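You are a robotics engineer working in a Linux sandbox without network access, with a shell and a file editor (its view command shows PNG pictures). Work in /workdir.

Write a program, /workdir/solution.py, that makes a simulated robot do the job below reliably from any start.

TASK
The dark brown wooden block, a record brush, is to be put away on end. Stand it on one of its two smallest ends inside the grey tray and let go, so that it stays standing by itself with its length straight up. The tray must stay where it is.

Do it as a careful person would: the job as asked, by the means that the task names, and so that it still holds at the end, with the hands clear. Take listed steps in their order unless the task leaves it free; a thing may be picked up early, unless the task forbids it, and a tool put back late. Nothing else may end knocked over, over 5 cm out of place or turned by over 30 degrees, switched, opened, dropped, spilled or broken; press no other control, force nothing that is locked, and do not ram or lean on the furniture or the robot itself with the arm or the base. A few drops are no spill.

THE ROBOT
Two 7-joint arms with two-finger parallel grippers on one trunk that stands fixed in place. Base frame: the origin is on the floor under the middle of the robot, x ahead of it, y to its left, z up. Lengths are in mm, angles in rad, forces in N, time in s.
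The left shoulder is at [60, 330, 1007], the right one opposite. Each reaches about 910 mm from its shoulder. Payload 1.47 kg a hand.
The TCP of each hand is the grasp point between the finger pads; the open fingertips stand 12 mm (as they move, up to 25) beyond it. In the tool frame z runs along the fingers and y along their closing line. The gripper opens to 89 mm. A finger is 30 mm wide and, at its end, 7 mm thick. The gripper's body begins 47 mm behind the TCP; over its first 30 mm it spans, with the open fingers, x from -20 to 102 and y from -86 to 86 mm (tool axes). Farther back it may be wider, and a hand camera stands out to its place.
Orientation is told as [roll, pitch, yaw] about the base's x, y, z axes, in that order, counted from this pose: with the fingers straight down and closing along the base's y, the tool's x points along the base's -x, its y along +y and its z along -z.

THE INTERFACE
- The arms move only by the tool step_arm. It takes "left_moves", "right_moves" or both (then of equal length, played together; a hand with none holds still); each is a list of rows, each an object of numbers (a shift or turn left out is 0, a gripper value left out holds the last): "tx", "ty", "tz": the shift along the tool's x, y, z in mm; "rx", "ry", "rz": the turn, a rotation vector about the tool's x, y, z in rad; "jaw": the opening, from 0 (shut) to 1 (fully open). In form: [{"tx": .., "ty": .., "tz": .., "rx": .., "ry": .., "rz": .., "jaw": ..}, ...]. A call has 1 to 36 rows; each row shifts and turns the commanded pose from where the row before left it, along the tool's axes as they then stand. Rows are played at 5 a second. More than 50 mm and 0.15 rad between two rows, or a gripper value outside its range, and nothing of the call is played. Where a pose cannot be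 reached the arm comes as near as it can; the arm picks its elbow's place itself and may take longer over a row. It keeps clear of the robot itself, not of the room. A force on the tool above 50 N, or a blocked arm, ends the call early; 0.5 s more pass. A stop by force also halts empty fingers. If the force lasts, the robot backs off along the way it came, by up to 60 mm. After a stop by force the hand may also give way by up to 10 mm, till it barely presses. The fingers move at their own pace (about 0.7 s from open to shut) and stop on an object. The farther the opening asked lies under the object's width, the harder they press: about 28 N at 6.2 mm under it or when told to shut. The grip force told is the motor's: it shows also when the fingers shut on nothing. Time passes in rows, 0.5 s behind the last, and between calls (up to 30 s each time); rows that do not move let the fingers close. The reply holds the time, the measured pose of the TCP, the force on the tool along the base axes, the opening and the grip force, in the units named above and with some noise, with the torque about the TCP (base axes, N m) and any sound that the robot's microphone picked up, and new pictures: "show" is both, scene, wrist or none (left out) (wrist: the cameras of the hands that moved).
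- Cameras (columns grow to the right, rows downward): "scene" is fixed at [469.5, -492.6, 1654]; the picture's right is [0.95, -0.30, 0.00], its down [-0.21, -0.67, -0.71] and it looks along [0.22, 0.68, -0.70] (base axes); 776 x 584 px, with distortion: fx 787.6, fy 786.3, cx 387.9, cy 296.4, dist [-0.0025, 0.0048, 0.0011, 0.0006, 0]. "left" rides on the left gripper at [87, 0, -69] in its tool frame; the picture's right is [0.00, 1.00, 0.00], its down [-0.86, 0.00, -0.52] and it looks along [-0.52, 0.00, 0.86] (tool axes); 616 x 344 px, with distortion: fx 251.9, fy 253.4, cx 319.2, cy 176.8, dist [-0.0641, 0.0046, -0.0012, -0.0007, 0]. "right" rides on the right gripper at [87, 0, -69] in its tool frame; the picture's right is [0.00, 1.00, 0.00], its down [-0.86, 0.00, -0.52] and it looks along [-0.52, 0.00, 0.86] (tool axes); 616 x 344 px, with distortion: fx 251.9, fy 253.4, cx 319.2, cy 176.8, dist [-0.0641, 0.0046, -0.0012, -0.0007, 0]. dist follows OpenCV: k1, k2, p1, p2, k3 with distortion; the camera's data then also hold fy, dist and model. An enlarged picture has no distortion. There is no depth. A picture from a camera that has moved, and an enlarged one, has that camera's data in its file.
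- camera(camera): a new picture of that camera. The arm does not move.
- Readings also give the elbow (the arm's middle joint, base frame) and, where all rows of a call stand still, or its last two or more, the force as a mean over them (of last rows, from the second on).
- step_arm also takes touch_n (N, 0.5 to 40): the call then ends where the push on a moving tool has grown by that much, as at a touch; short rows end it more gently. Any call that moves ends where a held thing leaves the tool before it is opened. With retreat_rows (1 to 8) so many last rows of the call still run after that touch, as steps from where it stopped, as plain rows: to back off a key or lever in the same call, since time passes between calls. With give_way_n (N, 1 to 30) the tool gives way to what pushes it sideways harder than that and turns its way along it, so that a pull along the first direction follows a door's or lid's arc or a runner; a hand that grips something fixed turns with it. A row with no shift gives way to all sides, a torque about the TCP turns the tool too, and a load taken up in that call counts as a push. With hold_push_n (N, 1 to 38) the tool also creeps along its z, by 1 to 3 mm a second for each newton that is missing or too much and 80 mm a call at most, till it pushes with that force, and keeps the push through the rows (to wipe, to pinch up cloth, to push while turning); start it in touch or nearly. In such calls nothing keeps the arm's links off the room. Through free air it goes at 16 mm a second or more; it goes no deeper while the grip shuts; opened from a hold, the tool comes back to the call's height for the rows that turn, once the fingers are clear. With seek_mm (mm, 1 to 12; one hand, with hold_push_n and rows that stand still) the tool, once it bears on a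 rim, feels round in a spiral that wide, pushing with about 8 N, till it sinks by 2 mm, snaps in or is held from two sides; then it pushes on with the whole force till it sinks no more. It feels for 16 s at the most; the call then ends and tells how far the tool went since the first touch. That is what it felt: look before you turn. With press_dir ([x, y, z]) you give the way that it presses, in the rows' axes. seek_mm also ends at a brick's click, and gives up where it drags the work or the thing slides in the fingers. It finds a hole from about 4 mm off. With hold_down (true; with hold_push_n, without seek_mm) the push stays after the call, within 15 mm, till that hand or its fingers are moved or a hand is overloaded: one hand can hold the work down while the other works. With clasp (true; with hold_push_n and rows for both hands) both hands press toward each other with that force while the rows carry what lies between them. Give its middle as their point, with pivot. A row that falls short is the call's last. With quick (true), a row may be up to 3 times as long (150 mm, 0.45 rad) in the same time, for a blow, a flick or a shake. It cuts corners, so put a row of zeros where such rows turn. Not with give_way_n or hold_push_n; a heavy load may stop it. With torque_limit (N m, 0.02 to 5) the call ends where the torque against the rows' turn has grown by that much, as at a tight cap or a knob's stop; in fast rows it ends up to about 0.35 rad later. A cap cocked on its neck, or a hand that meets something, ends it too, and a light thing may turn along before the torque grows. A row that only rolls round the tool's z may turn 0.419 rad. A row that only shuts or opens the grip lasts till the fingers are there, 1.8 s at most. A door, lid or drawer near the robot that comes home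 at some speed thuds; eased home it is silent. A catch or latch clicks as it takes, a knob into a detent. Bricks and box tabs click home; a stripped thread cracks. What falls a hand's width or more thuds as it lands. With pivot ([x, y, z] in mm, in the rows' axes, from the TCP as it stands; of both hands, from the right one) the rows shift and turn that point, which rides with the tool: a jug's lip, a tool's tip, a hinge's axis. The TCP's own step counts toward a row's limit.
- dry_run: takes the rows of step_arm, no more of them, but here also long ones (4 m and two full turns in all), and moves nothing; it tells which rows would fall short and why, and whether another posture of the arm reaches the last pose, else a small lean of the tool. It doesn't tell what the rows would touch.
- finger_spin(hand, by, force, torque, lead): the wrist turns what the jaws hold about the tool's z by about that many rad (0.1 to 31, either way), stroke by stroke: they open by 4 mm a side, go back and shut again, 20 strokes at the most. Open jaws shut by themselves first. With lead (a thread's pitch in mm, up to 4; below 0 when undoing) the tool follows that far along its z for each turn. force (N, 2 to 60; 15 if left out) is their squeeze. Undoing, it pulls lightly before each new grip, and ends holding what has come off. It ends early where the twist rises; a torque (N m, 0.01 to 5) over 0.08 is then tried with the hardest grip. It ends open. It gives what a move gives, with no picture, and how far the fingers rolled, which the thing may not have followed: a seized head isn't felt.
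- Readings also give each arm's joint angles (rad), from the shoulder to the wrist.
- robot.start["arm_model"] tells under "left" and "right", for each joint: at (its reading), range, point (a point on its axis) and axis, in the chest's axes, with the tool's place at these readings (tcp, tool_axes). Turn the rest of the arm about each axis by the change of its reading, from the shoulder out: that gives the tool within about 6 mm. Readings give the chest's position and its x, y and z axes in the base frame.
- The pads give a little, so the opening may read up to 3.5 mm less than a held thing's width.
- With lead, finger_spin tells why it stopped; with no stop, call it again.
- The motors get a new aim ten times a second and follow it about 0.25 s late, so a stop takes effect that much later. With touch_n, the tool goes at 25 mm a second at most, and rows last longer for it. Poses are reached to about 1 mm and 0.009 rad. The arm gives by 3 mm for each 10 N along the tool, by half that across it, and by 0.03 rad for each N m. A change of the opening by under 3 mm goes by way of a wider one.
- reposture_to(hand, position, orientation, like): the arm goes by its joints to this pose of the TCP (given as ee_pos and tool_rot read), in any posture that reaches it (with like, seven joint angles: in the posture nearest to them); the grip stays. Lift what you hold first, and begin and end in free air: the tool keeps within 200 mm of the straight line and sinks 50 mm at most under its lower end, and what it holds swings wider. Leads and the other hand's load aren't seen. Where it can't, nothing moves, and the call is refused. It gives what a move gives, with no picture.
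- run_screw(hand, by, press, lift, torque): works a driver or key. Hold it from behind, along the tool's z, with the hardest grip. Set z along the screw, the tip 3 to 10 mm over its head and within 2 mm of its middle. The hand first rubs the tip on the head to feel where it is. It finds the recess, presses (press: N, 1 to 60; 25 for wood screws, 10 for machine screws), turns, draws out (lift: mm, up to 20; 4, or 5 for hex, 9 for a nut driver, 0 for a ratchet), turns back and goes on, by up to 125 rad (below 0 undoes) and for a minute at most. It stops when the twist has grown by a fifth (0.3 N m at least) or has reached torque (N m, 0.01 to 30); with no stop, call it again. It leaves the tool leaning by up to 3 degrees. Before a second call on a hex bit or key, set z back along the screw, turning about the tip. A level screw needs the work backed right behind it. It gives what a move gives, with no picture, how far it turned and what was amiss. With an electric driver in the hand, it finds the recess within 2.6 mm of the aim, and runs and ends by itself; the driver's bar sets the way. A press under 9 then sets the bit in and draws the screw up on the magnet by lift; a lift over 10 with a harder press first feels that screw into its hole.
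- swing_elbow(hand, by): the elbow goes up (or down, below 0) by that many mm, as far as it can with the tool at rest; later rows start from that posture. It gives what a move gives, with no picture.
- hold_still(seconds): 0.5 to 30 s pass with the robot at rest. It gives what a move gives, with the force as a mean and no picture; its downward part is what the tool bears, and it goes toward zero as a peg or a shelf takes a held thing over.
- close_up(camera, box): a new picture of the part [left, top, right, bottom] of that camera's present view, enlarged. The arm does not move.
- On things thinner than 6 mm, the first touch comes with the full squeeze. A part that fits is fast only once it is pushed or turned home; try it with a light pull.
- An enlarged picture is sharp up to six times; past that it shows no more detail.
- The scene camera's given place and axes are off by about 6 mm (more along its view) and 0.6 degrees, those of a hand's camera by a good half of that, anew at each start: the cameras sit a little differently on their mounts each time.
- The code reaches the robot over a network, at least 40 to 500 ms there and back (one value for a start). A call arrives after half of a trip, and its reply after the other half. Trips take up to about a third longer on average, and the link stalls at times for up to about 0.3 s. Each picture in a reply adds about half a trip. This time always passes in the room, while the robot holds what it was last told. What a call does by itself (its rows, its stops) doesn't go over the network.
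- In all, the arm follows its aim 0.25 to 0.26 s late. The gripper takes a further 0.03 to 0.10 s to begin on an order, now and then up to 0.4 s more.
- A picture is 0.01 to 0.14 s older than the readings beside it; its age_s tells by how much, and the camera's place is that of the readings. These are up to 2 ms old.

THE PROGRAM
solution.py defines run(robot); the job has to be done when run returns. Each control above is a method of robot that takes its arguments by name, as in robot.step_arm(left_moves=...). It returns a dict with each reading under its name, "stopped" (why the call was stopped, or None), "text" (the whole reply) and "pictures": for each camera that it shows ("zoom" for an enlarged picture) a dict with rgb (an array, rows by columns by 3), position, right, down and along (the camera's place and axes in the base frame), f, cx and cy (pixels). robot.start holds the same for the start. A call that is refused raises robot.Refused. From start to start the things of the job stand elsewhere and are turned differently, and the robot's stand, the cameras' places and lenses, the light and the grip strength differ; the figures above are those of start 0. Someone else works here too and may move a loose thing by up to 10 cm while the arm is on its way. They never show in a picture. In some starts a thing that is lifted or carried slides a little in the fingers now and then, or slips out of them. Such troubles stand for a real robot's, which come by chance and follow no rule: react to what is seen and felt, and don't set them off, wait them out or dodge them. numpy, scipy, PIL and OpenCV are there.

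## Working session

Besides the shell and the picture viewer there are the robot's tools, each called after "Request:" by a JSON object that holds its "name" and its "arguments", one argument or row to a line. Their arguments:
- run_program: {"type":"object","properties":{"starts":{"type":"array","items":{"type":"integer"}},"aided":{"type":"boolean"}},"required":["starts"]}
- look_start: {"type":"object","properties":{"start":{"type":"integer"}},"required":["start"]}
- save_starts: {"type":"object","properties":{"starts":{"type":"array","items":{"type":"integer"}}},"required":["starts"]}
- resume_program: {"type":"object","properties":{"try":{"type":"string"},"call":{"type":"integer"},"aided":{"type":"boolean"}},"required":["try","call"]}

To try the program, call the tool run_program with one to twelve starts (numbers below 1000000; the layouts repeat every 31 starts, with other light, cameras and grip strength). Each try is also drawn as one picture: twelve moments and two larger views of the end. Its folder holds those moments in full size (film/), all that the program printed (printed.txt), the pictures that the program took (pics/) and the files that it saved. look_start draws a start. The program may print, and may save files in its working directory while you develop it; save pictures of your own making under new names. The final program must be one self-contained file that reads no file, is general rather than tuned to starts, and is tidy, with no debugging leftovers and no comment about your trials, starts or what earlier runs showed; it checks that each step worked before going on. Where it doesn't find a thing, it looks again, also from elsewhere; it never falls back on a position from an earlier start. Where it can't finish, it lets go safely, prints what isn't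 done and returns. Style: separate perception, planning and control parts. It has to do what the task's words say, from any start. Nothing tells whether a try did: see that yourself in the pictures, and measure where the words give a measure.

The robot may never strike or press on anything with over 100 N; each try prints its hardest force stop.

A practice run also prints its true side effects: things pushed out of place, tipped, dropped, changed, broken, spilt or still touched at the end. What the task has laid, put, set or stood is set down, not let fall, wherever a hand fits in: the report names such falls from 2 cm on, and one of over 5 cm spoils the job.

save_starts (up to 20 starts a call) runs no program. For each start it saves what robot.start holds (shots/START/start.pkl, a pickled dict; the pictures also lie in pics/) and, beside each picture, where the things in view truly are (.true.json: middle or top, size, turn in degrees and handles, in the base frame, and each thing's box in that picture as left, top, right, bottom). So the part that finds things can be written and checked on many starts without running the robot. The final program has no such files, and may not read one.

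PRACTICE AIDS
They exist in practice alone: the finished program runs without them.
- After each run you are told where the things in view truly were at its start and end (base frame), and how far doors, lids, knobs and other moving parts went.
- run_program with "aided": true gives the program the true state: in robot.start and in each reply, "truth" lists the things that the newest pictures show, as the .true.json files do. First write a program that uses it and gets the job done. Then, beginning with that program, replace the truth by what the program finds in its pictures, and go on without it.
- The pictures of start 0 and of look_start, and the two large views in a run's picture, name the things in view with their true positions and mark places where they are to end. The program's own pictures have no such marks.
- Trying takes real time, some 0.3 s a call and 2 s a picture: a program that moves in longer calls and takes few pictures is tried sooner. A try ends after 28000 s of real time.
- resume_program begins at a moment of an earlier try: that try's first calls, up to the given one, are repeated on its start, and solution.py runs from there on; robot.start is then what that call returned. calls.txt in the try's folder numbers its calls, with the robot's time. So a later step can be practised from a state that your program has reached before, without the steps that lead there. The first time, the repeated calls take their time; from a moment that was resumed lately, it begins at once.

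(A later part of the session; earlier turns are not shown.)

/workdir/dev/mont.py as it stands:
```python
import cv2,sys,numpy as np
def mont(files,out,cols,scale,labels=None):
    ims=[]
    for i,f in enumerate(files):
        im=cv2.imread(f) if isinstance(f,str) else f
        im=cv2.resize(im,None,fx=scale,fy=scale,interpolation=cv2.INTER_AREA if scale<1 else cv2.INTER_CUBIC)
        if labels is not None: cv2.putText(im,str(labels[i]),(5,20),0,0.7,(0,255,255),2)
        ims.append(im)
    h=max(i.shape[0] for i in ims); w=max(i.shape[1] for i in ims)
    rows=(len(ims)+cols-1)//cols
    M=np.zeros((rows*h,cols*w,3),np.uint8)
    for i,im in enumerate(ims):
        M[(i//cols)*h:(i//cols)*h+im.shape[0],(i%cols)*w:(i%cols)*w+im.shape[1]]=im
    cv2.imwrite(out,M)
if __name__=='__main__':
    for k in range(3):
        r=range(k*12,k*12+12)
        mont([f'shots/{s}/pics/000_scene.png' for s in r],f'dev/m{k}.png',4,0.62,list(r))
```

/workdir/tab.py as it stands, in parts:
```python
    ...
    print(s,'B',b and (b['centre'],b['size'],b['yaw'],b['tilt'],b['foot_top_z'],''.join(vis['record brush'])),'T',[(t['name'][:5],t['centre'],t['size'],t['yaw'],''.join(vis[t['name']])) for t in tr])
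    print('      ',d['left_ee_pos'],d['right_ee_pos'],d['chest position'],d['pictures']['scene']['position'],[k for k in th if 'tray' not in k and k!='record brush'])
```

View /workdir/dev/m0.png

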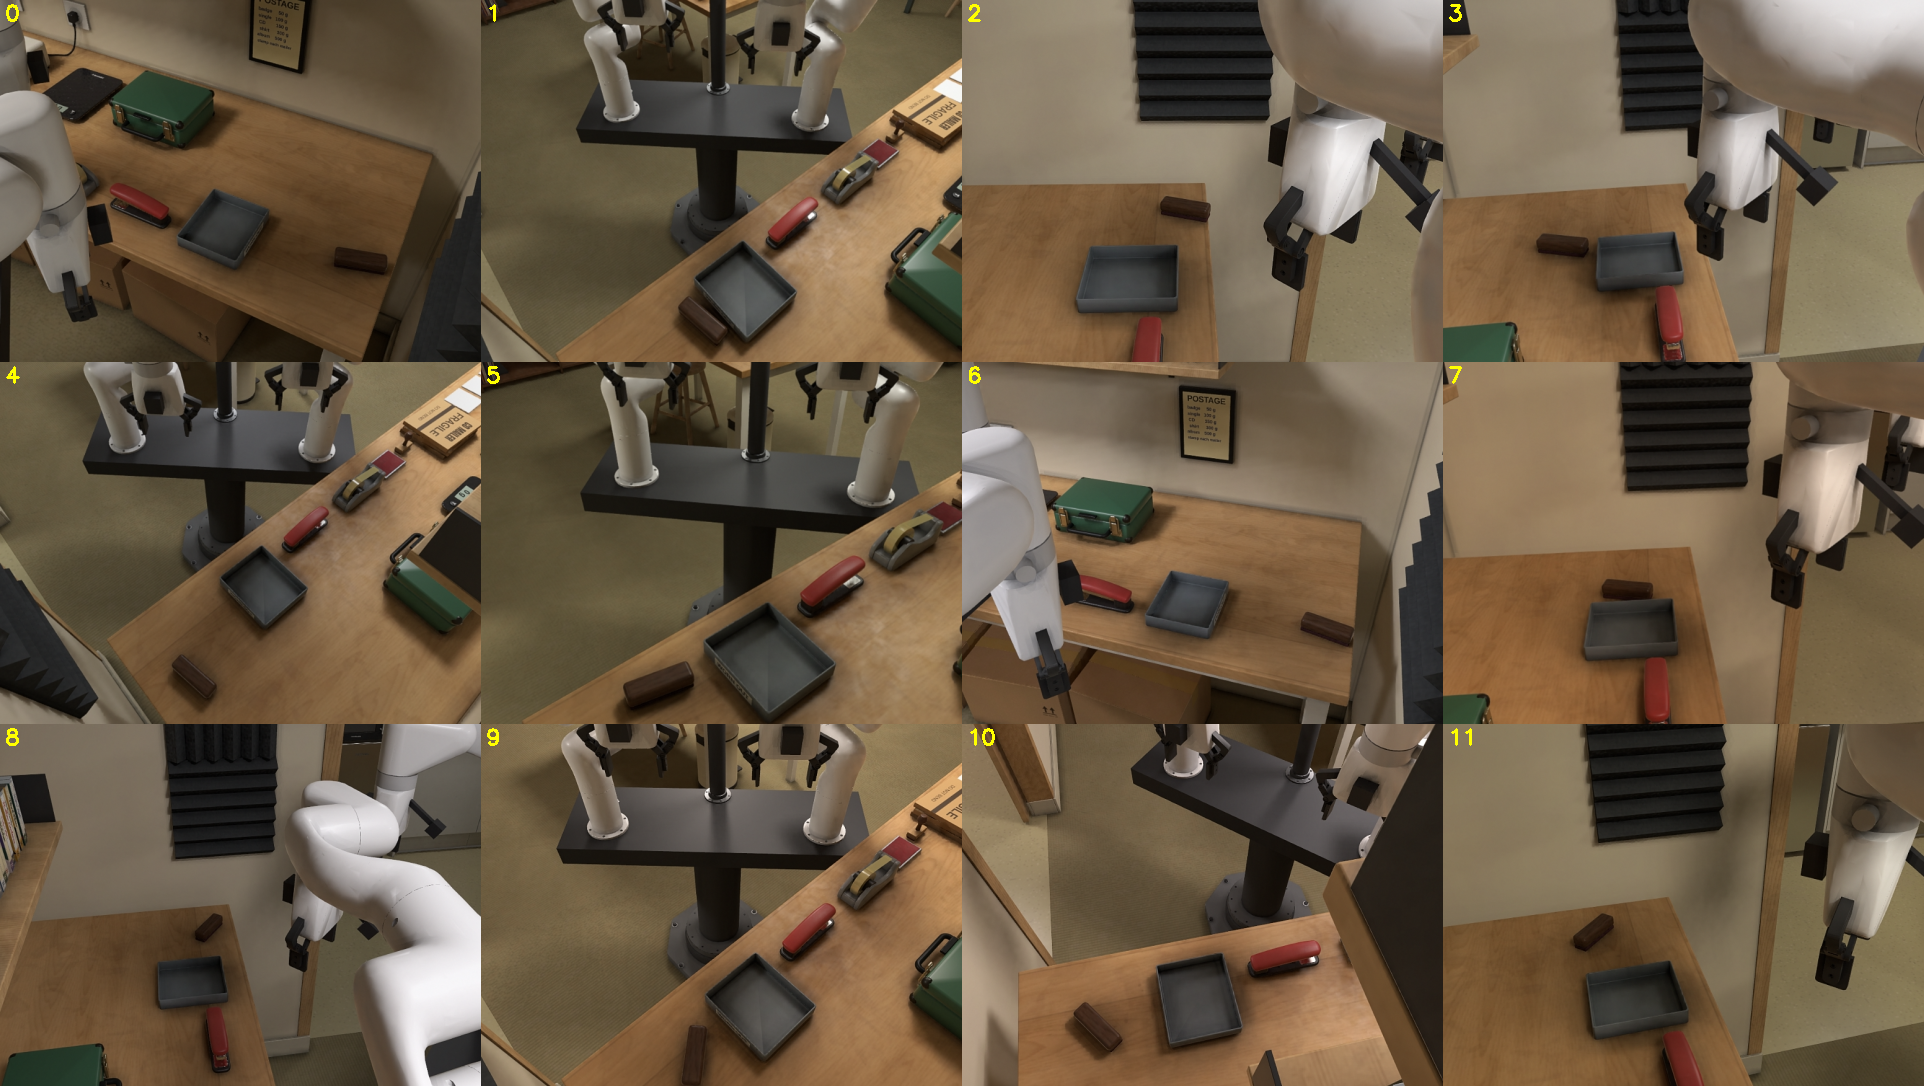

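View /workdir/dev/m1.png

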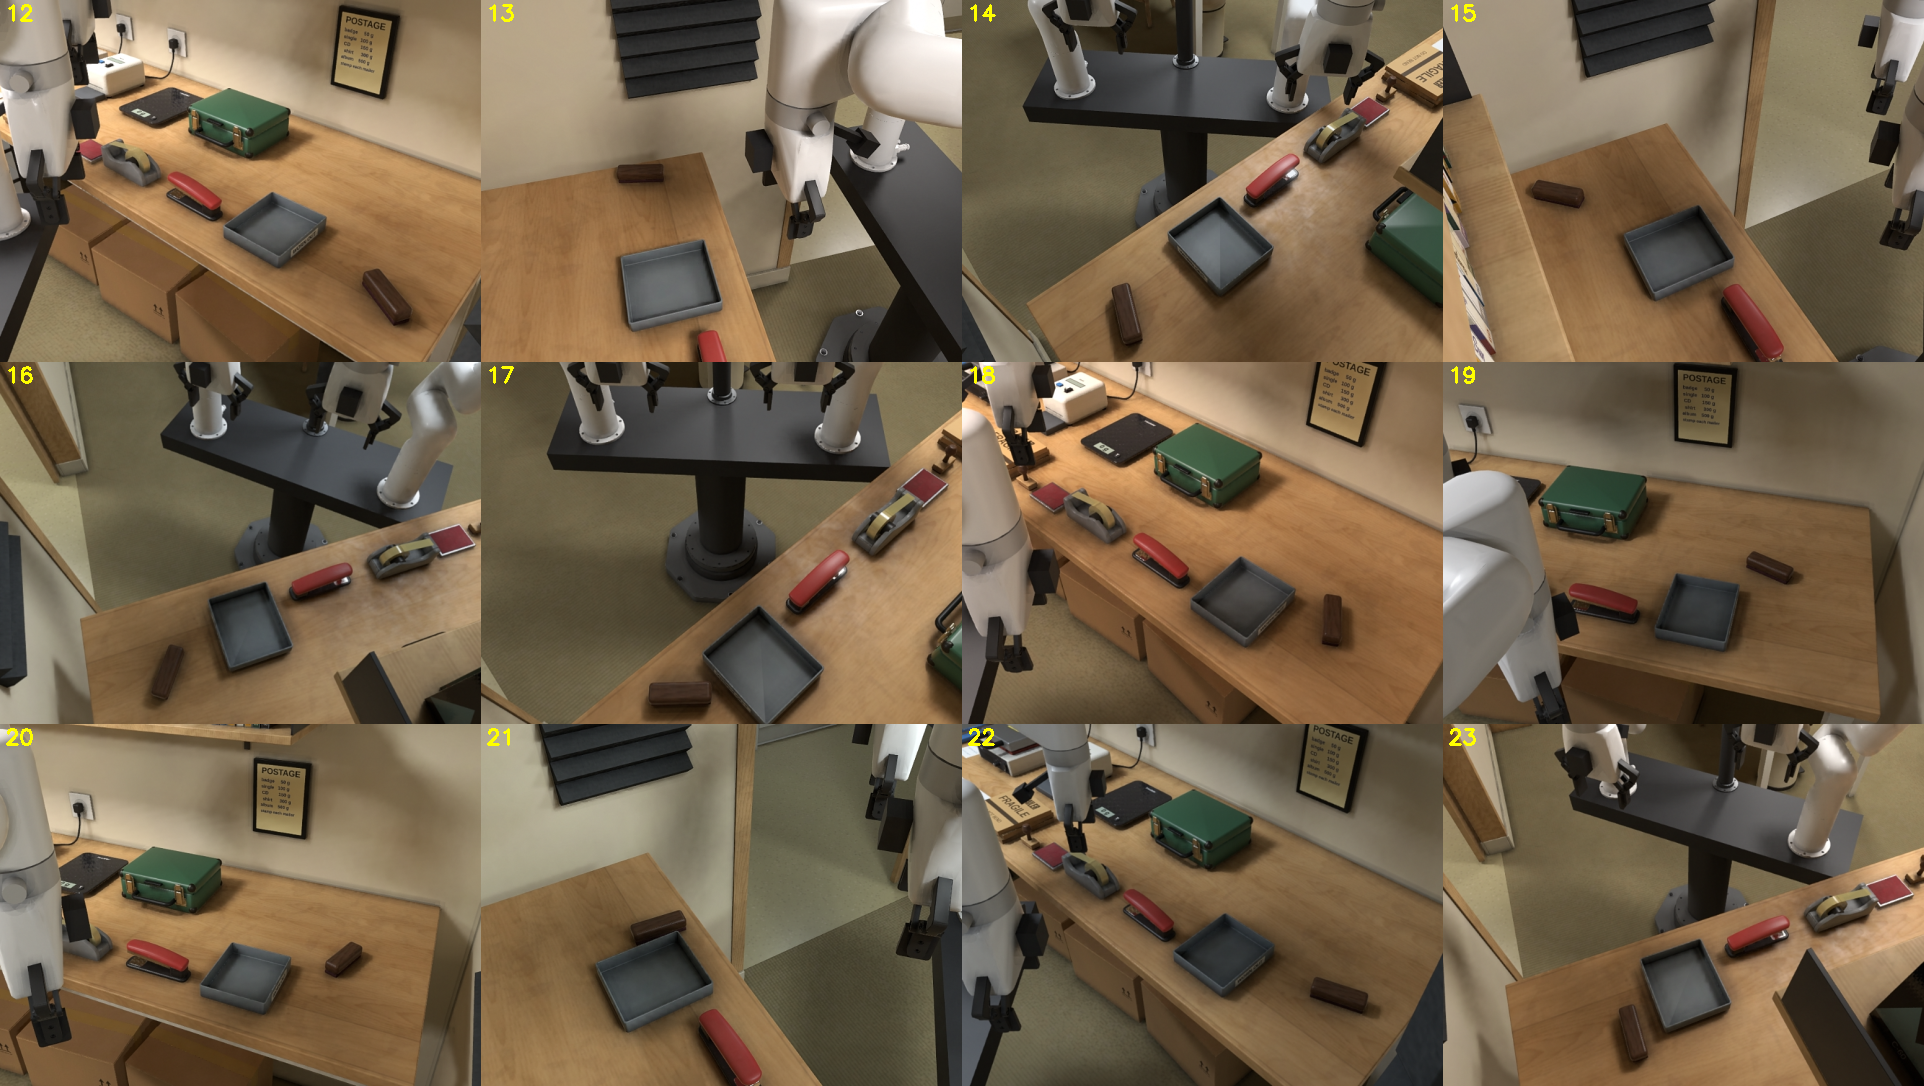

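```bash
cd /workdir; cat > dev/common.py <<'E'
import json,pickle,os,numpy as np
def load(s):
    d=pickle.load(open(f'/workdir/shots/{s}/start.pkl','rb'))
    th={}
    for c in ['left','right','scene']:
        for t in json.load(open(f'/workdir/shots/{s}/pics/000_{c}.true.json'))['things']:
            th[t['name']]=t
    return d,th
E
cat > dev/a1.py <<'E'
from common import *
for s in range(31):
    d,th=load(s)
    b=th['record brush'];t=th['recycling tray']
    ty=np.radians(t['yaw']);R=np.array([[np.cos(ty),np.sin(ty)],[-np.sin(ty),np.cos(ty)]])
    rel=lambda c:(R@(np.array(c[:2])-t['centre'][:2])).round()
    out=f"{s:2d} rel {rel(b['centre'])} yaw {(b['yaw']-t['yaw']+90)%180-90:4.0f} stapler {rel(th['stapler']['centre'])} robot {rel([0,0])}"
    for nm,S in (('L',[60,330]),('R',[60,-330])):
        v=np.array(b['centre'][:2])-S
        mis=(b['yaw']-np.degrees(np.arctan2(v[1],v[0]))+90)%180-90
        out+=f" | {nm} d {np.linalg.norm(v):.0f} mis {mis:4.0f} tray {np.linalg.norm(np.array(t['centre'][:2])-S):.0f}"
    print(out)
d,th=load(14)
for k,v in th.items(): print(k,{a:b for a,b in v.items() if a in('centre','size','yaw','foot_top_z')})
for s in (0,1,2):
  d,th=load(s)
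  for h in ('left','right'):
    m=d['arm_model'][h];P=np.array(m['point']);A=np.array(m['axis'])
    print(h,[round(float(np.linalg.norm(P[i+1]-P[i])),1) for i in range(6)],np.linalg.norm(P[6]-m['tcp']),np.linalg.norm(P[3]-P[0]), [round(float(A[i]@A[i+1]),4) for i in range(6)])
  print({c:(p['rgb'].shape,p['f'],p['dist'].round(3).tolist()) for c,p in d['pictures'].items()})
E
cd dev; python3 a1.py
```

```text
 0 rel [  49. -284.] yaw  -75 stapler [-40. 191.] robot [-570.  351.] | L d 894 mis   -8 tray 616 | R d 885 mis  -51 tray 765
 1 rel [  -4. -106.] yaw    8 stapler [-40. 190.] robot [-620.  450.] | L d 821 mis   74 tray 728 | R d 854 mis   27 tray 830
 2 rel [ -93. -212.] yaw  -19 stapler [-40. 190.] robot [-570.  450.] | L d 876 mis   58 tray 705 | R d 771 mis   11 tray 780
 3 rel [152. -71.] yaw  -18 stapler [-40. 191.] robot [-570.  351.] | L d 758 mis   36 tray 616 | R d 925 mis   -9 tray 765
 4 rel [  58. -252.] yaw    9 stapler [-40. 191.] robot [-570.  351.] | L d 868 mis   75 tray 616 | R d 882 mis   31 tray 765
 5 rel [ -60. -163.] yaw   77 stapler [-40. 190.] robot [-570.  450.] | L d 837 mis  -29 tray 705 | R d 778 mis  -77 tray 780
 6 rel [   6. -294.] yaw   78 stapler [-40. 190.] robot [-570.  400.] | L d 935 mis  -31 tray 660 | R d 873 mis  -73 tray 771
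 7 rel [  11. -130.] yaw  -16 stapler [-40. 190.] robot [-570.  450.] | L d 829 mis   52 tray 705 | R d 830 mis    5 tray 780
 8 rel [ -65. -215.] yaw   53 stapler [-40. 190.] robot [-570.  400.] | L d 838 mis  -53 tray 660 | R d 774 mis   79 tray 771
 9 rel [  -7. -154.] yaw  -48 stapler [-40. 190.] robot [-570.  400.] | L d 799 mis   21 tray 660 | R d 804 mis  -28 tray 771
10 rel [  15. -196.] yaw   36 stapler [-39. 190.] robot [-619.  400.] | L d 865 mis  -78 tray 684 | R d 885 mis   57 tray 820
11 rel [  51. -222.] yaw   47 stapler [-40. 190.] robot [-570.  400.] | L d 883 mis  -66 tray 660 | R d 883 mis   70 tray 771
12 rel [ -25. -252.] yaw   59 stapler [-40. 190.] robot [-570.  400.] | L d 885 mis  -49 tray 660 | R d 826 mis   86 tray 771
13 rel [  14. -296.] yaw  -13 stapler [-40. 190.] robot [-670.    0.] | L d 884 mis   32 tray 694 | R d 625 mis  -16 tray 694
14 rel [   1. -218.] yaw  -21 stapler [-40. 191.] robot [-570.  351.] | L d 815 mis   48 tray 616 | R d 816 mis    0 tray 765
15 rel [ 158. -233.] yaw  -42 stapler [-40. 190.] robot [-571.  350.] | L d 896 mis   18 tray 616 | R d 969 mis  -24 tray 765
16 rel [  42. -188.] yaw  -35 stapler [-40. 190.] robot [-570.  400.] | L d 849 mis   32 tray 660 | R d 862 mis  -14 tray 771
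17 rel [ -53. -138.] yaw   50 stapler [-40. 190.] robot [-620.  450.] | L d 832 mis  -60 tray 728 | R d 820 mis   72 tray 830
18 rel [  72. -156.] yaw   30 stapler [-40. 190.] robot [-570.  400.] | L d 832 mis  -86 tray 660 | R d 879 mis   49 tray 771
19 rel [ 162. -124.] yaw   70 stapler [-40. 190.] robot [-570.  450.] | L d 890 mis  -51 tray 705 | R d 970 mis   88 tray 780
20 rel [ 134. -171.] yaw  -20 stapler [-39. 190.] robot [-619.  400.] | L d 900 mis   38 tray 684 | R d 990 mis   -3 tray 820
21 rel [ -57. -106.] yaw   -6 stapler [-40. 190.] robot [-570.  400.] | L d 737 mis   65 tray 660 | R d 741 mis   12 tray 771
22 rel [  70. -227.] yaw  -70 stapler [-40. 191.] robot [-570.  351.] | L d 851 mis   -5 tray 616 | R d 884 mis  -50 tray 765
23 rel [  60. -128.] yaw   -3 stapler [-40. 190.] robot [-620.  350.] | L d 782 mis   56 tray 641 | R d 894 mis   10 tray 814
24 rel [ -47. -230.] yaw   15 stapler [-40. 190.] robot [-570.  400.] | L d 857 mis   88 tray 660 | R d 797 mis   41 tray 771
25 rel [  -2. -269.] yaw   33 stapler [-40. 190.] robot [-570.  400.] | L d 909 mis  -76 tray 660 | R d 855 mis   60 tray 771
26 rel [  13. -132.] yaw   19 stapler [-40. 190.] robot [-570.  400.] | L d 785 mis   86 tray 660 | R d 815 mis   37 tray 771
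27 rel [ 152. -325.] yaw   16 stapler [-40. 190.] robot [-571.  200.] | L d 844 mis   74 tray 490 | R d 947 mis   31 tray 765
28 rel [ -21. -173.] yaw  -39 stapler [-40. 190.] robot [-570.  400.] | L d 811 mis   31 tray 660 | R d 797 mis  -17 tray 771
29 rel [187. -94.] yaw  -61 stapler [-40. 190.] robot [-570.  400.] | L d 837 mis   -6 tray 660 | R d 973 mis  -48 tray 771
30 rel [ 100. -131.] yaw   28 stapler [-40. 190.] robot [-570.  450.] | L d 866 mis  -89 tray 705 | R d 913 mis   48 tray 780
record brush {'centre': [806.0, 1.0, 866.0], 'size': [104.0, 34.0, 32.0], 'yaw': -156.0, 'foot_top_z': [850.0, 882.0]}
recycling tray {'centre': [651.0, 155.0, 865.0], 'size': [160.0, 140.0, 30.0], 'yaw': 45.0, 'foot_top_z': [850.0, 880.0]}
stapler arm {'centre': [489.0, 261.0, 891.0]}
stapler {'centre': [488.0, 262.0, 866.0], 'size': [150.0, 38.0, 32.0], 'yaw': -45.0, 'foot_top_z': [850.0, 882.0]}
cash box right latch {'centre': [595.0, 464.0, 907.0]}
tape dispenser {'centre': [339.0, 410.0, 886.0], 'size': [150.0, 58.0, 72.0], 'yaw': -45.0, 'foot_top_z': [850.0, 922.0]}
cash box left latch {'centre': [493.0, 567.0, 907.0]}
cash box lid {'centre': [607.0, 579.0, 928.0]}
cash box {'centre': [595.0, 566.0, 879.0], 'size': [220.0, 208.0, 59.0], 'yaw': -45.0, 'foot_top_z': [850.0, 909.0]}
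ink pad {'centre': [226.0, 509.0, 856.0], 'size': [100.0, 70.0, 12.0], 'yaw': -45.0, 'foot_top_z': [850.0, 862.0]}
postal scale tare button {'centre': [374.0, 664.0, 869.0]}
left [0.0, 293.0, 52.5, 351.2, 0.0, 123.2] 149.80003337783342 297.67220226282467 [0.0, -0.0, -0.0001, 0.0001, 0.0, -0.0]
right [0.0, 293.0, 52.5, 351.2, 0.0, 123.2] 149.8 297.6492734746719 [0.0, -0.0001, -0.0, 0.0, 0.0, 0.0]
{'scene': ((584, 776, 3), 787.6, [-0.002, 0.005, 0.001, 0.001, 0.0]), 'right': ((344, 616, 3), 251.9, [-0.064, 0.005, -0.001, -0.001, 0.0]), 'left': ((344, 616, 3), 251.9, [-0.064, 0.005, -0.001, -0.001, 0.0])}
left [0.0, 293.0, 52.5, 351.2, 0.0, 123.2] 149.8 297.61344055670605 [0.0, -0.0, -0.0, 0.0, -0.0, 0.0]
right [0.0, 293.0, 52.5, 351.2, 0.0, 123.2] 149.8 297.6638036443128 [0.0, 0.0, 0.0001, -0.0, -0.0001, 0.0]
{'scene': ((584, 776, 3), 610.6, [-0.002, 0.005, 0.001, 0.001, 0.0]), 'right': ((344, 616, 3), 251.9, [-0.064, 0.005, -0.001, -0.001, 0.0]), 'left': ((344, 616, 3), 251.9, [-0.064, 0.005, -0.001, -0.001, 0.0])}
left [0.0, 293.0, 52.5, 351.2, 0.0, 123.2] 149.79999999999998 297.6972623320544 [0.0, -0.0, -0.0, -0.0001, -0.0, -0.0]
right [0.0, 293.0, 52.5, 351.2, 0.0, 123.2] 149.8 297.65896593249124 [0.0, -0.0, 0.0, -0.0001, -0.0, 0.0001]
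{'scene': ((584, 776, 3), 787.6, [-0.002, 0.005, 0.001, 0.001, 0.0]), 'right': ((344, 616, 3), 251.9, [-0.064, 0.005, -0.001, -0.001, 0.0]), 'left': ((344, 616, 3), 251.9, [-0.064, 0.005, -0.001, -0.001, 0.0])}
```

```bash
cd /workdir/dev; python3 -c "
from mont import *
r=[1,2,5,7,13,19,21,25]
mont([f'../shots/{s}/pics/000_{c}.png' for s in r for c in ('left','right')],'m3.png',4,0.78,[f'{s}{c}' for s in r for c in 'lr'])"
```

```text
(no output)
```

View /workdir/dev/m3.png

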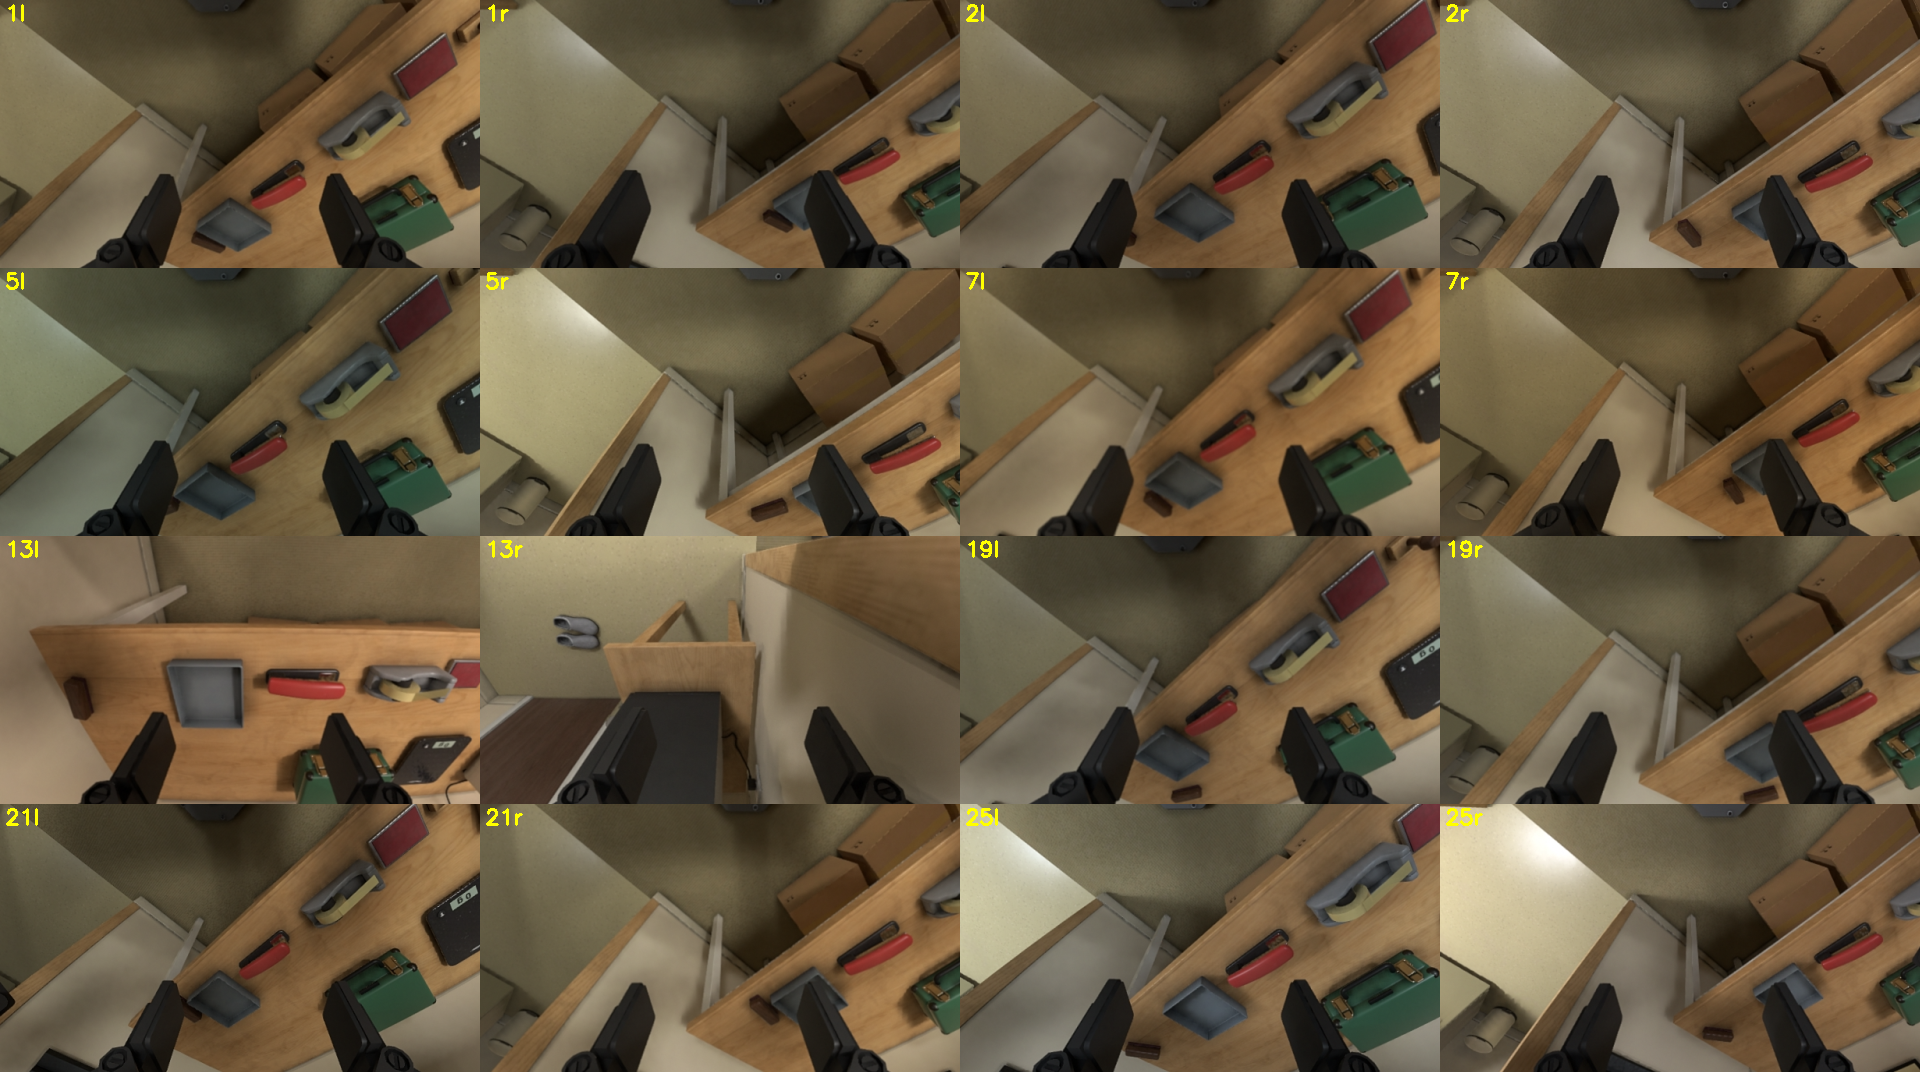

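```bash
cd /workdir/dev; cat > a2.py <<'E'
from common import *
import cv2
from mont import mont
def proj(p,X):
    R=np.array([p['right'],p['down'],p['along']]);c=(X-p['position'])@R.T
    x=c[...,0]/c[...,2];y=c[...,1]/c[...,2];r2=x*x+y*y
    k1,k2,p1,p2,k3=p['dist'];g=1+k1*r2+k2*r2*r2
    u=(x*g+2*p1*x*y+p2*(r2+2*x*x))*p['f']+p['cx'];v=(y*g+p1*(r2+2*y*y)+2*p2*x*y)*p['fy']+p['cy']
    bad=(c[...,2]<1)|(r2>4)
    u[bad]=-1e4
    return u.astype('f4'),v.astype('f4')
def T(th):
    t=th['recycling tray'];a=np.radians(t['yaw']);R=np.array([[np.cos(a),-np.sin(a),0],[np.sin(a),np.cos(a),0],[0,0,1]])
    return lambda X:X@R.T+[t['centre'][0],t['centre'][1],0]
def grid(im,x0,y0,sx,sy):
    for i in range(0,im.shape[1],50):
        cv2.line(im,(i,0),(i,im.shape[0]),(255,255,0),1);cv2.putText(im,str(int(x0+i*sx)),(i+2,im.shape[0]-4),0,0.35,(0,255,255),1)
    for j in range(0,im.shape[0],50):
        cv2.line(im,(0,j),(im.shape[1],j),(255,255,0),1);cv2.putText(im,str(int(y0+j*sy)),(2,j+10),0,0.35,(0,255,255),1)
    return im
if __name__=='__main__':
  ims=[];lab=[]
  for s,c,z in ((12,'scene',850),(6,'scene',850),(10,'scene',850),(13,'left',0),(21,'right',0),(13,'right',0)):
    d,th=load(s);p=d['pictures'][c]
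    j,i=np.mgrid[0:500,0:600]
    x0=500 if z else 200
    X=np.dstack([x0-2.*j,600-2.*i-(0 if z else 400),0*i+z])
    ims.append(grid(cv2.remap(p['rgb'][...,::-1].copy(),*proj(p,T(th)(X)),1),600-(0 if z else 400),x0,-2,-2));lab.append(f'{s}{c}{z}')
  mont(ims,'m4.png',3,1,lab)
E
python3 a2.py
```

```text
(no output)
```

View /workdir/dev/m4.png

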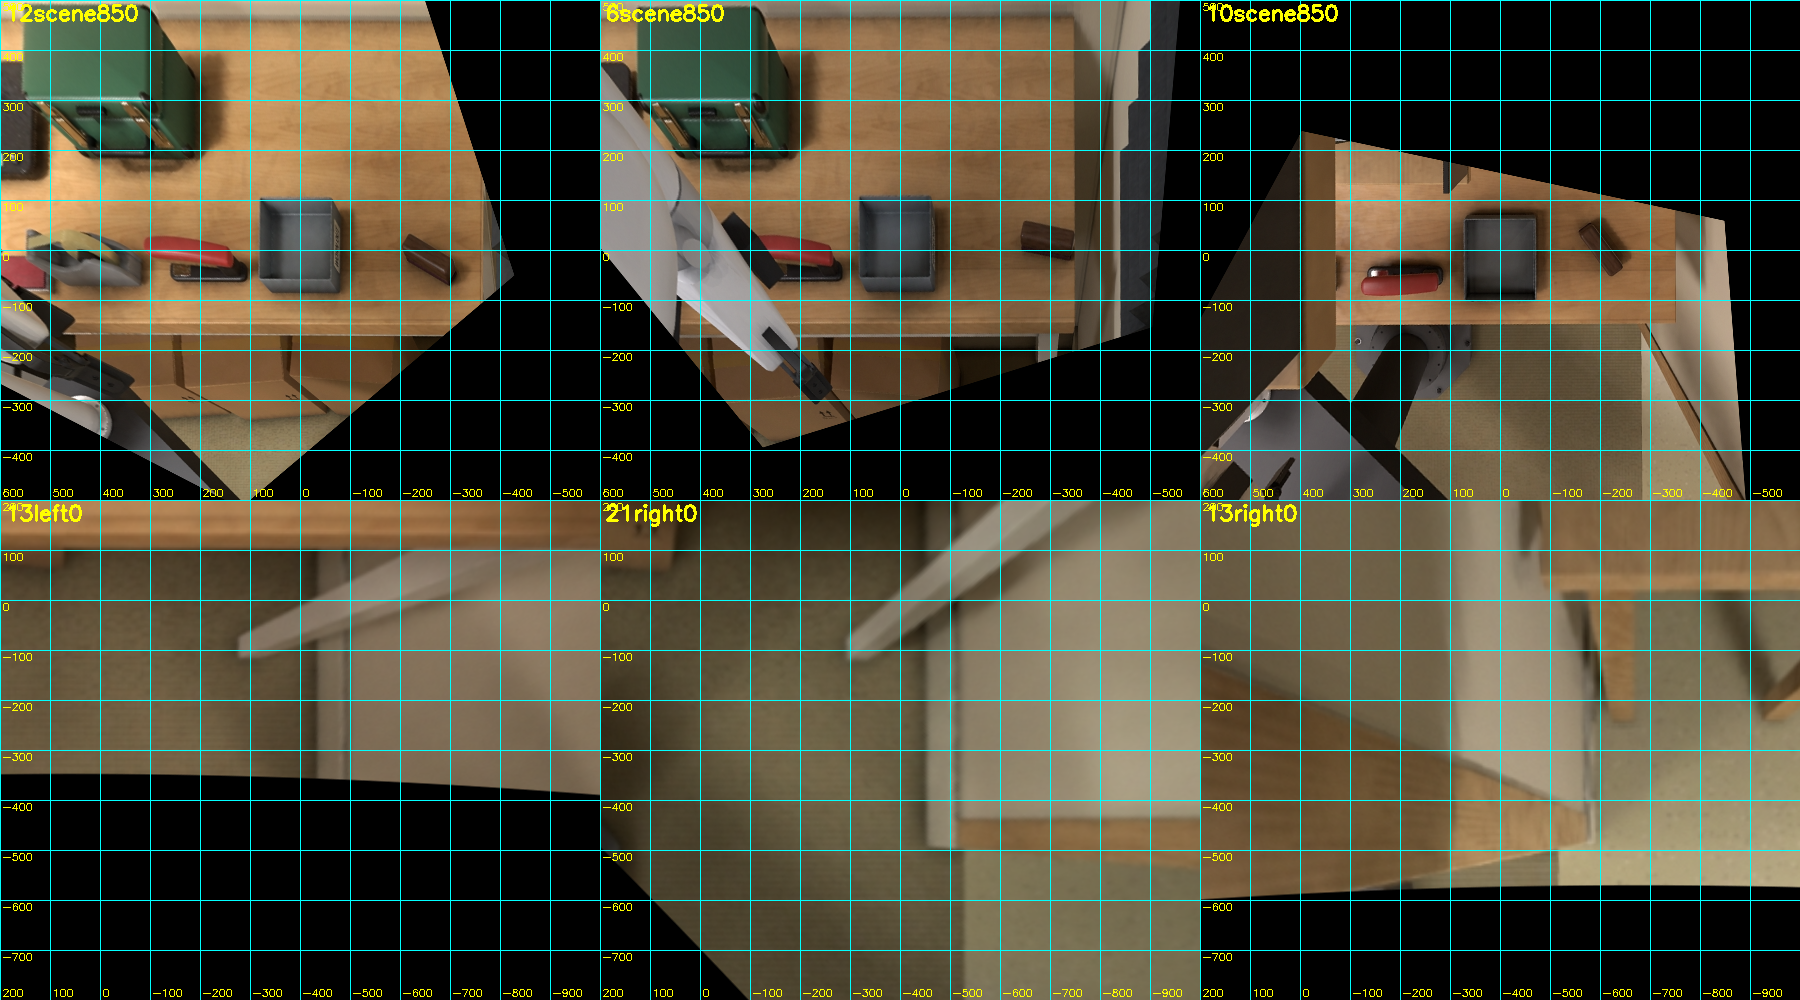

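```bash
cd /workdir; cat > solution.py <<'E'
import numpy as np, pickle
def run(robot):
    log=[]
    def keep(tag,r):
        log.append((tag,r)); print('==',tag, {k:v for k,v in r.items() if k not in('pictures','text','arm_model') and not k.startswith(('left_','right_','chest'))}); return r
    r=keep('dry',robot.dry_run(left_moves=[{'tx':-300},{'tx':-100},{'tx':-100}])); print(r['text'])
    r=keep('dry2',robot.dry_run(left_moves=[{'tx':-30}])); print(r['text'])
    r=keep('rep',robot.reposture_to(hand='left',position=[520,200,1050],orientation=[0,0,-np.pi/2+0.0])); print(r['text'])
    for jaw in (1.0,0.4):
        r=keep('step',robot.step_arm(left_moves=[{'jaw':jaw}],show='both'))
        sc=r['pictures']['scene']
        c=np.array([sc['right'],sc['down'],sc['along']])@(np.array(r['left_ee_pos'])+[0,0,70]-sc['position'])
        u,v=c[:2]/c[2]*sc['f']+[sc['cx'],sc['cy']]
        box=[int(max(0,u-130)),int(max(0,v-110)),int(u+130),int(v+110)]
        z=keep('zoom',robot.close_up(camera='scene',box=box)); print(z['text']); print({k:(v if k!='rgb' else v.shape) for k,v in z['pictures']['zoom'].items()},box)
    r=keep('rep',robot.reposture_to(hand='left',position=[560,200,1000],orientation=[0,0,np.pi])); print(r['text'])
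    for jaw in (0.4,1.0):
        r=keep('step',robot.step_arm(left_moves=[{'jaw':jaw}],show='both'))
        sc=r['pictures']['scene']
        c=np.array([sc['right'],sc['down'],sc['along']])@(np.array(r['left_ee_pos'])+[0,0,70]-sc['position'])
        u,v=c[:2]/c[2]*sc['f']+[sc['cx'],sc['cy']]
        box=[int(max(0,u-130)),int(max(0,v-110)),int(u+130),int(v+110)]
        z=keep('zoom',robot.close_up(camera='scene',box=box))
    z=keep('wzoom',robot.close_up(camera='left',box=[200,100,420,300])); print({k:(v if k!='rgb' else v.shape) for k,v in z['pictures']['zoom'].items()})
    z=keep('cam',robot.camera(camera='right')); print(z['text'])
    pickle.dump(log,open('log.pkl','wb'))
E
```

```text
(no output)
```

Request:
{"name": "run_program", "arguments": {
  "starts": [1],
  "aided": true
}}

```text
start 1: the program ran to its end; ended at 20 s after 14 calls; force stops 0; side effects: none; picture: runs/003_start1/film.png
truly, at the start (base frame, mm): record brush middle [829.0, 42.0, 866.0], turned 53.0 degrees; recycling tray middle [757.0, 120.0, 865.0], turned 45.0 degrees; stapler arm middle [595.0, 225.0, 891.0], turned to -0.0 degrees (shut 0.0, open 9.0); tape dispenser middle [446.0, 375.0, 886.0], turned -45.0 degrees; stapler middle [594.0, 226.0, 866.0], turned -45.0 degrees; ink pad middle [332.0, 474.0, 856.0], turned -45.0 degrees
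truly, at the end (base frame, mm): record brush middle [829.0, 42.0, 866.0], turned 53.0 degrees; recycling tray middle [757.0, 120.0, 865.0], turned 45.0 degrees; stapler arm middle [595.0, 225.0, 891.0], turned to -0.0 degrees (shut 0.0, open 9.0); stapler middle [594.0, 226.0, 866.0], turned -45.0 degrees; tape dispenser middle [446.0, 375.0, 886.0], turned -45.0 degrees; cash box right latch middle [701.0, 429.0, 907.0], turned to 0.2 degrees (shut 0.0, open 100.0); cash box left latch middle [599.0, 531.0, 907.0], turned to 0.2 degrees (shut 0.0, open 100.0); cash box lid middle [713.0, 543.0, 928.0], turned to -0.2 degrees (shut 0.0, open 100.0); ink pad middle [332.0, 474.0, 856.0], turned -45.0 degrees; cash box middle [701.0, 531.0, 879.0], turned -45.0 degrees
truly, parts that move: stapler arm turns from 0 (shut) to 9 (open) degrees: -0 at the start, -0 to -0 on the way, -0 at the end; cash box right latch turns from 0 (shut) to 100 (open) degrees: 0.2 at the start, 0.2 to 0.2 on the way, 0.2 at the end; cash box left latch turns from 0 (shut) to 100 (open) degrees: 0.2 at the start, 0.2 to 0.2 on the way, 0.2 at the end; cash box lid turns from 0 (shut) to 100 (open) degrees: -0.2 at the start, -0.2 to -0.2 on the way, -0.2 at the end
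ves': 'turns', 'axis': [-0.71, 0.71, 0.0], 'pivot': [774.0, 604.0, 910.0], 'now': -0.2, 'shut_open': [0.0, 100.0]}, {'name': 'ink pad', 'centre': [332.0, 474.0, 856.0], 'size': [100.0, 70.0, 12.0], 'yaw': -45.0, 'tilt': 0, 'foot_top_z': [850.0, 862.0]}, {'name': 'cash box', 'centre': [701.0, 531.0, 879.0], 'size': [220.0, 208.0, 59.0], 'yaw': -45.0, 'tilt': 0, 'foot_top_z': [850.0, 909.0], 'handles': [[634.0, 464.0, 883.0]]}]}
{'position': array([ 646.9,  198.8, 1069.2]), 'right': array([-2.0e-04, -1.0e+00, -1.2e-03]), 'down': array([-8.557e-01, -5.000e-04,  5.176e-01]), 'along': array([-0.5176,  0.0011, -0.8557]), 'f': 427.3, 'cx': 324.2, 'cy': 131.8, 'age_s': 0.044, 'rgb': (346, 616, 3)}
== cam {'stopped': None, 'taken': '', 'truth': [{'name': 'record brush', 'centre': [829.0, 42.0, 866.0], 'size': [104.0, 34.0, 32.0], 'yaw': 53.0, 'tilt': 0, 'foot_top_z': [850.0, 882.0]}, {'name': 'recycling tray', 'centre': [757.0, 120.0, 865.0], 'size': [160.0, 140.0, 30.0], 'yaw': 45.0, 'tilt': 0, 'foot_top_z': [850.0, 880.0]}, {'name': 'stapler arm', 'centre': [595.0, 225.0, 891.0], 'handles': [[566.0, 254.0, 906.0]], 'moves': 'turns', 'axis': [-0.71, -0.71, 0.0], 'pivot': [636.0, 184.0, 874.0], 'now': -0.0, 'shut_open': [0.0, 9.0]}, {'name': 'stapler', 'centre': [594.0, 226.0, 866.0], 'size': [150.0, 38.0, 32.0], 'yaw': -45.0, 'tilt': 0, 'foot_top_z': [850.0, 882.0]}, {'name': 'tape dispenser', 'centre': [446.0, 375.0, 886.0], 'size': [150.0, 58.0, 72.0], 'yaw': -45.0, 'tilt': 0, 'foot_top_z': [850.0, 922.0]}, {'name': 'cash box right latch', 'centre': [701.0, 429.0, 907.0], 'handles': [[699.0, 426.0, 932.0]], 'moves': 'turns', 'axis': [0.71, -0.71, 0.0], 'pivot': [702.0, 429.0, 884.0], 'now': 0.2, 'shut_open': [0.0, 100.0]}, {'name': 'cash box left latch', 'centre': [599.0, 531.0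, 907.0], 'handles': [[596.0, 529.0, 932.0]], 'moves': 'turns', 'axis': [0.71, -0.71, 0.0], 'pivot': [599.0, 532.0, 884.0], 'now': 0.2, 'shut_open': [0.0, 100.0]}, {'name': 'cash box lid', 'centre': [713.0, 543.0, 928.0], 'handles': [[648.0, 479.0, 923.0]], 'moves': 'turns', 'axis': [-0.71, 0.71, 0.0], 'pivot': [774.0, 604.0, 910.0], 'now': -0.2, 'shut_open': [0.0, 100.0]}, {'name': 'ink pad', 'centre': [332.0, 474.0, 856.0], 'size': [100.0, 70.0, 12.0], 'yaw': -45.0, 'tilt': 0, 'foot_top_z': [850.0, 862.0]}, {'name': 'cash box', 'centre': [701.0, 531.0, 879.0], 'size': [220.0, 208.0, 59.0], 'yaw': -45.0, 'tilt': 0, 'foot_top_z': [850.0, 909.0], 'handles': [[634.0, 464.0, 883.0]]}]}
taken
```

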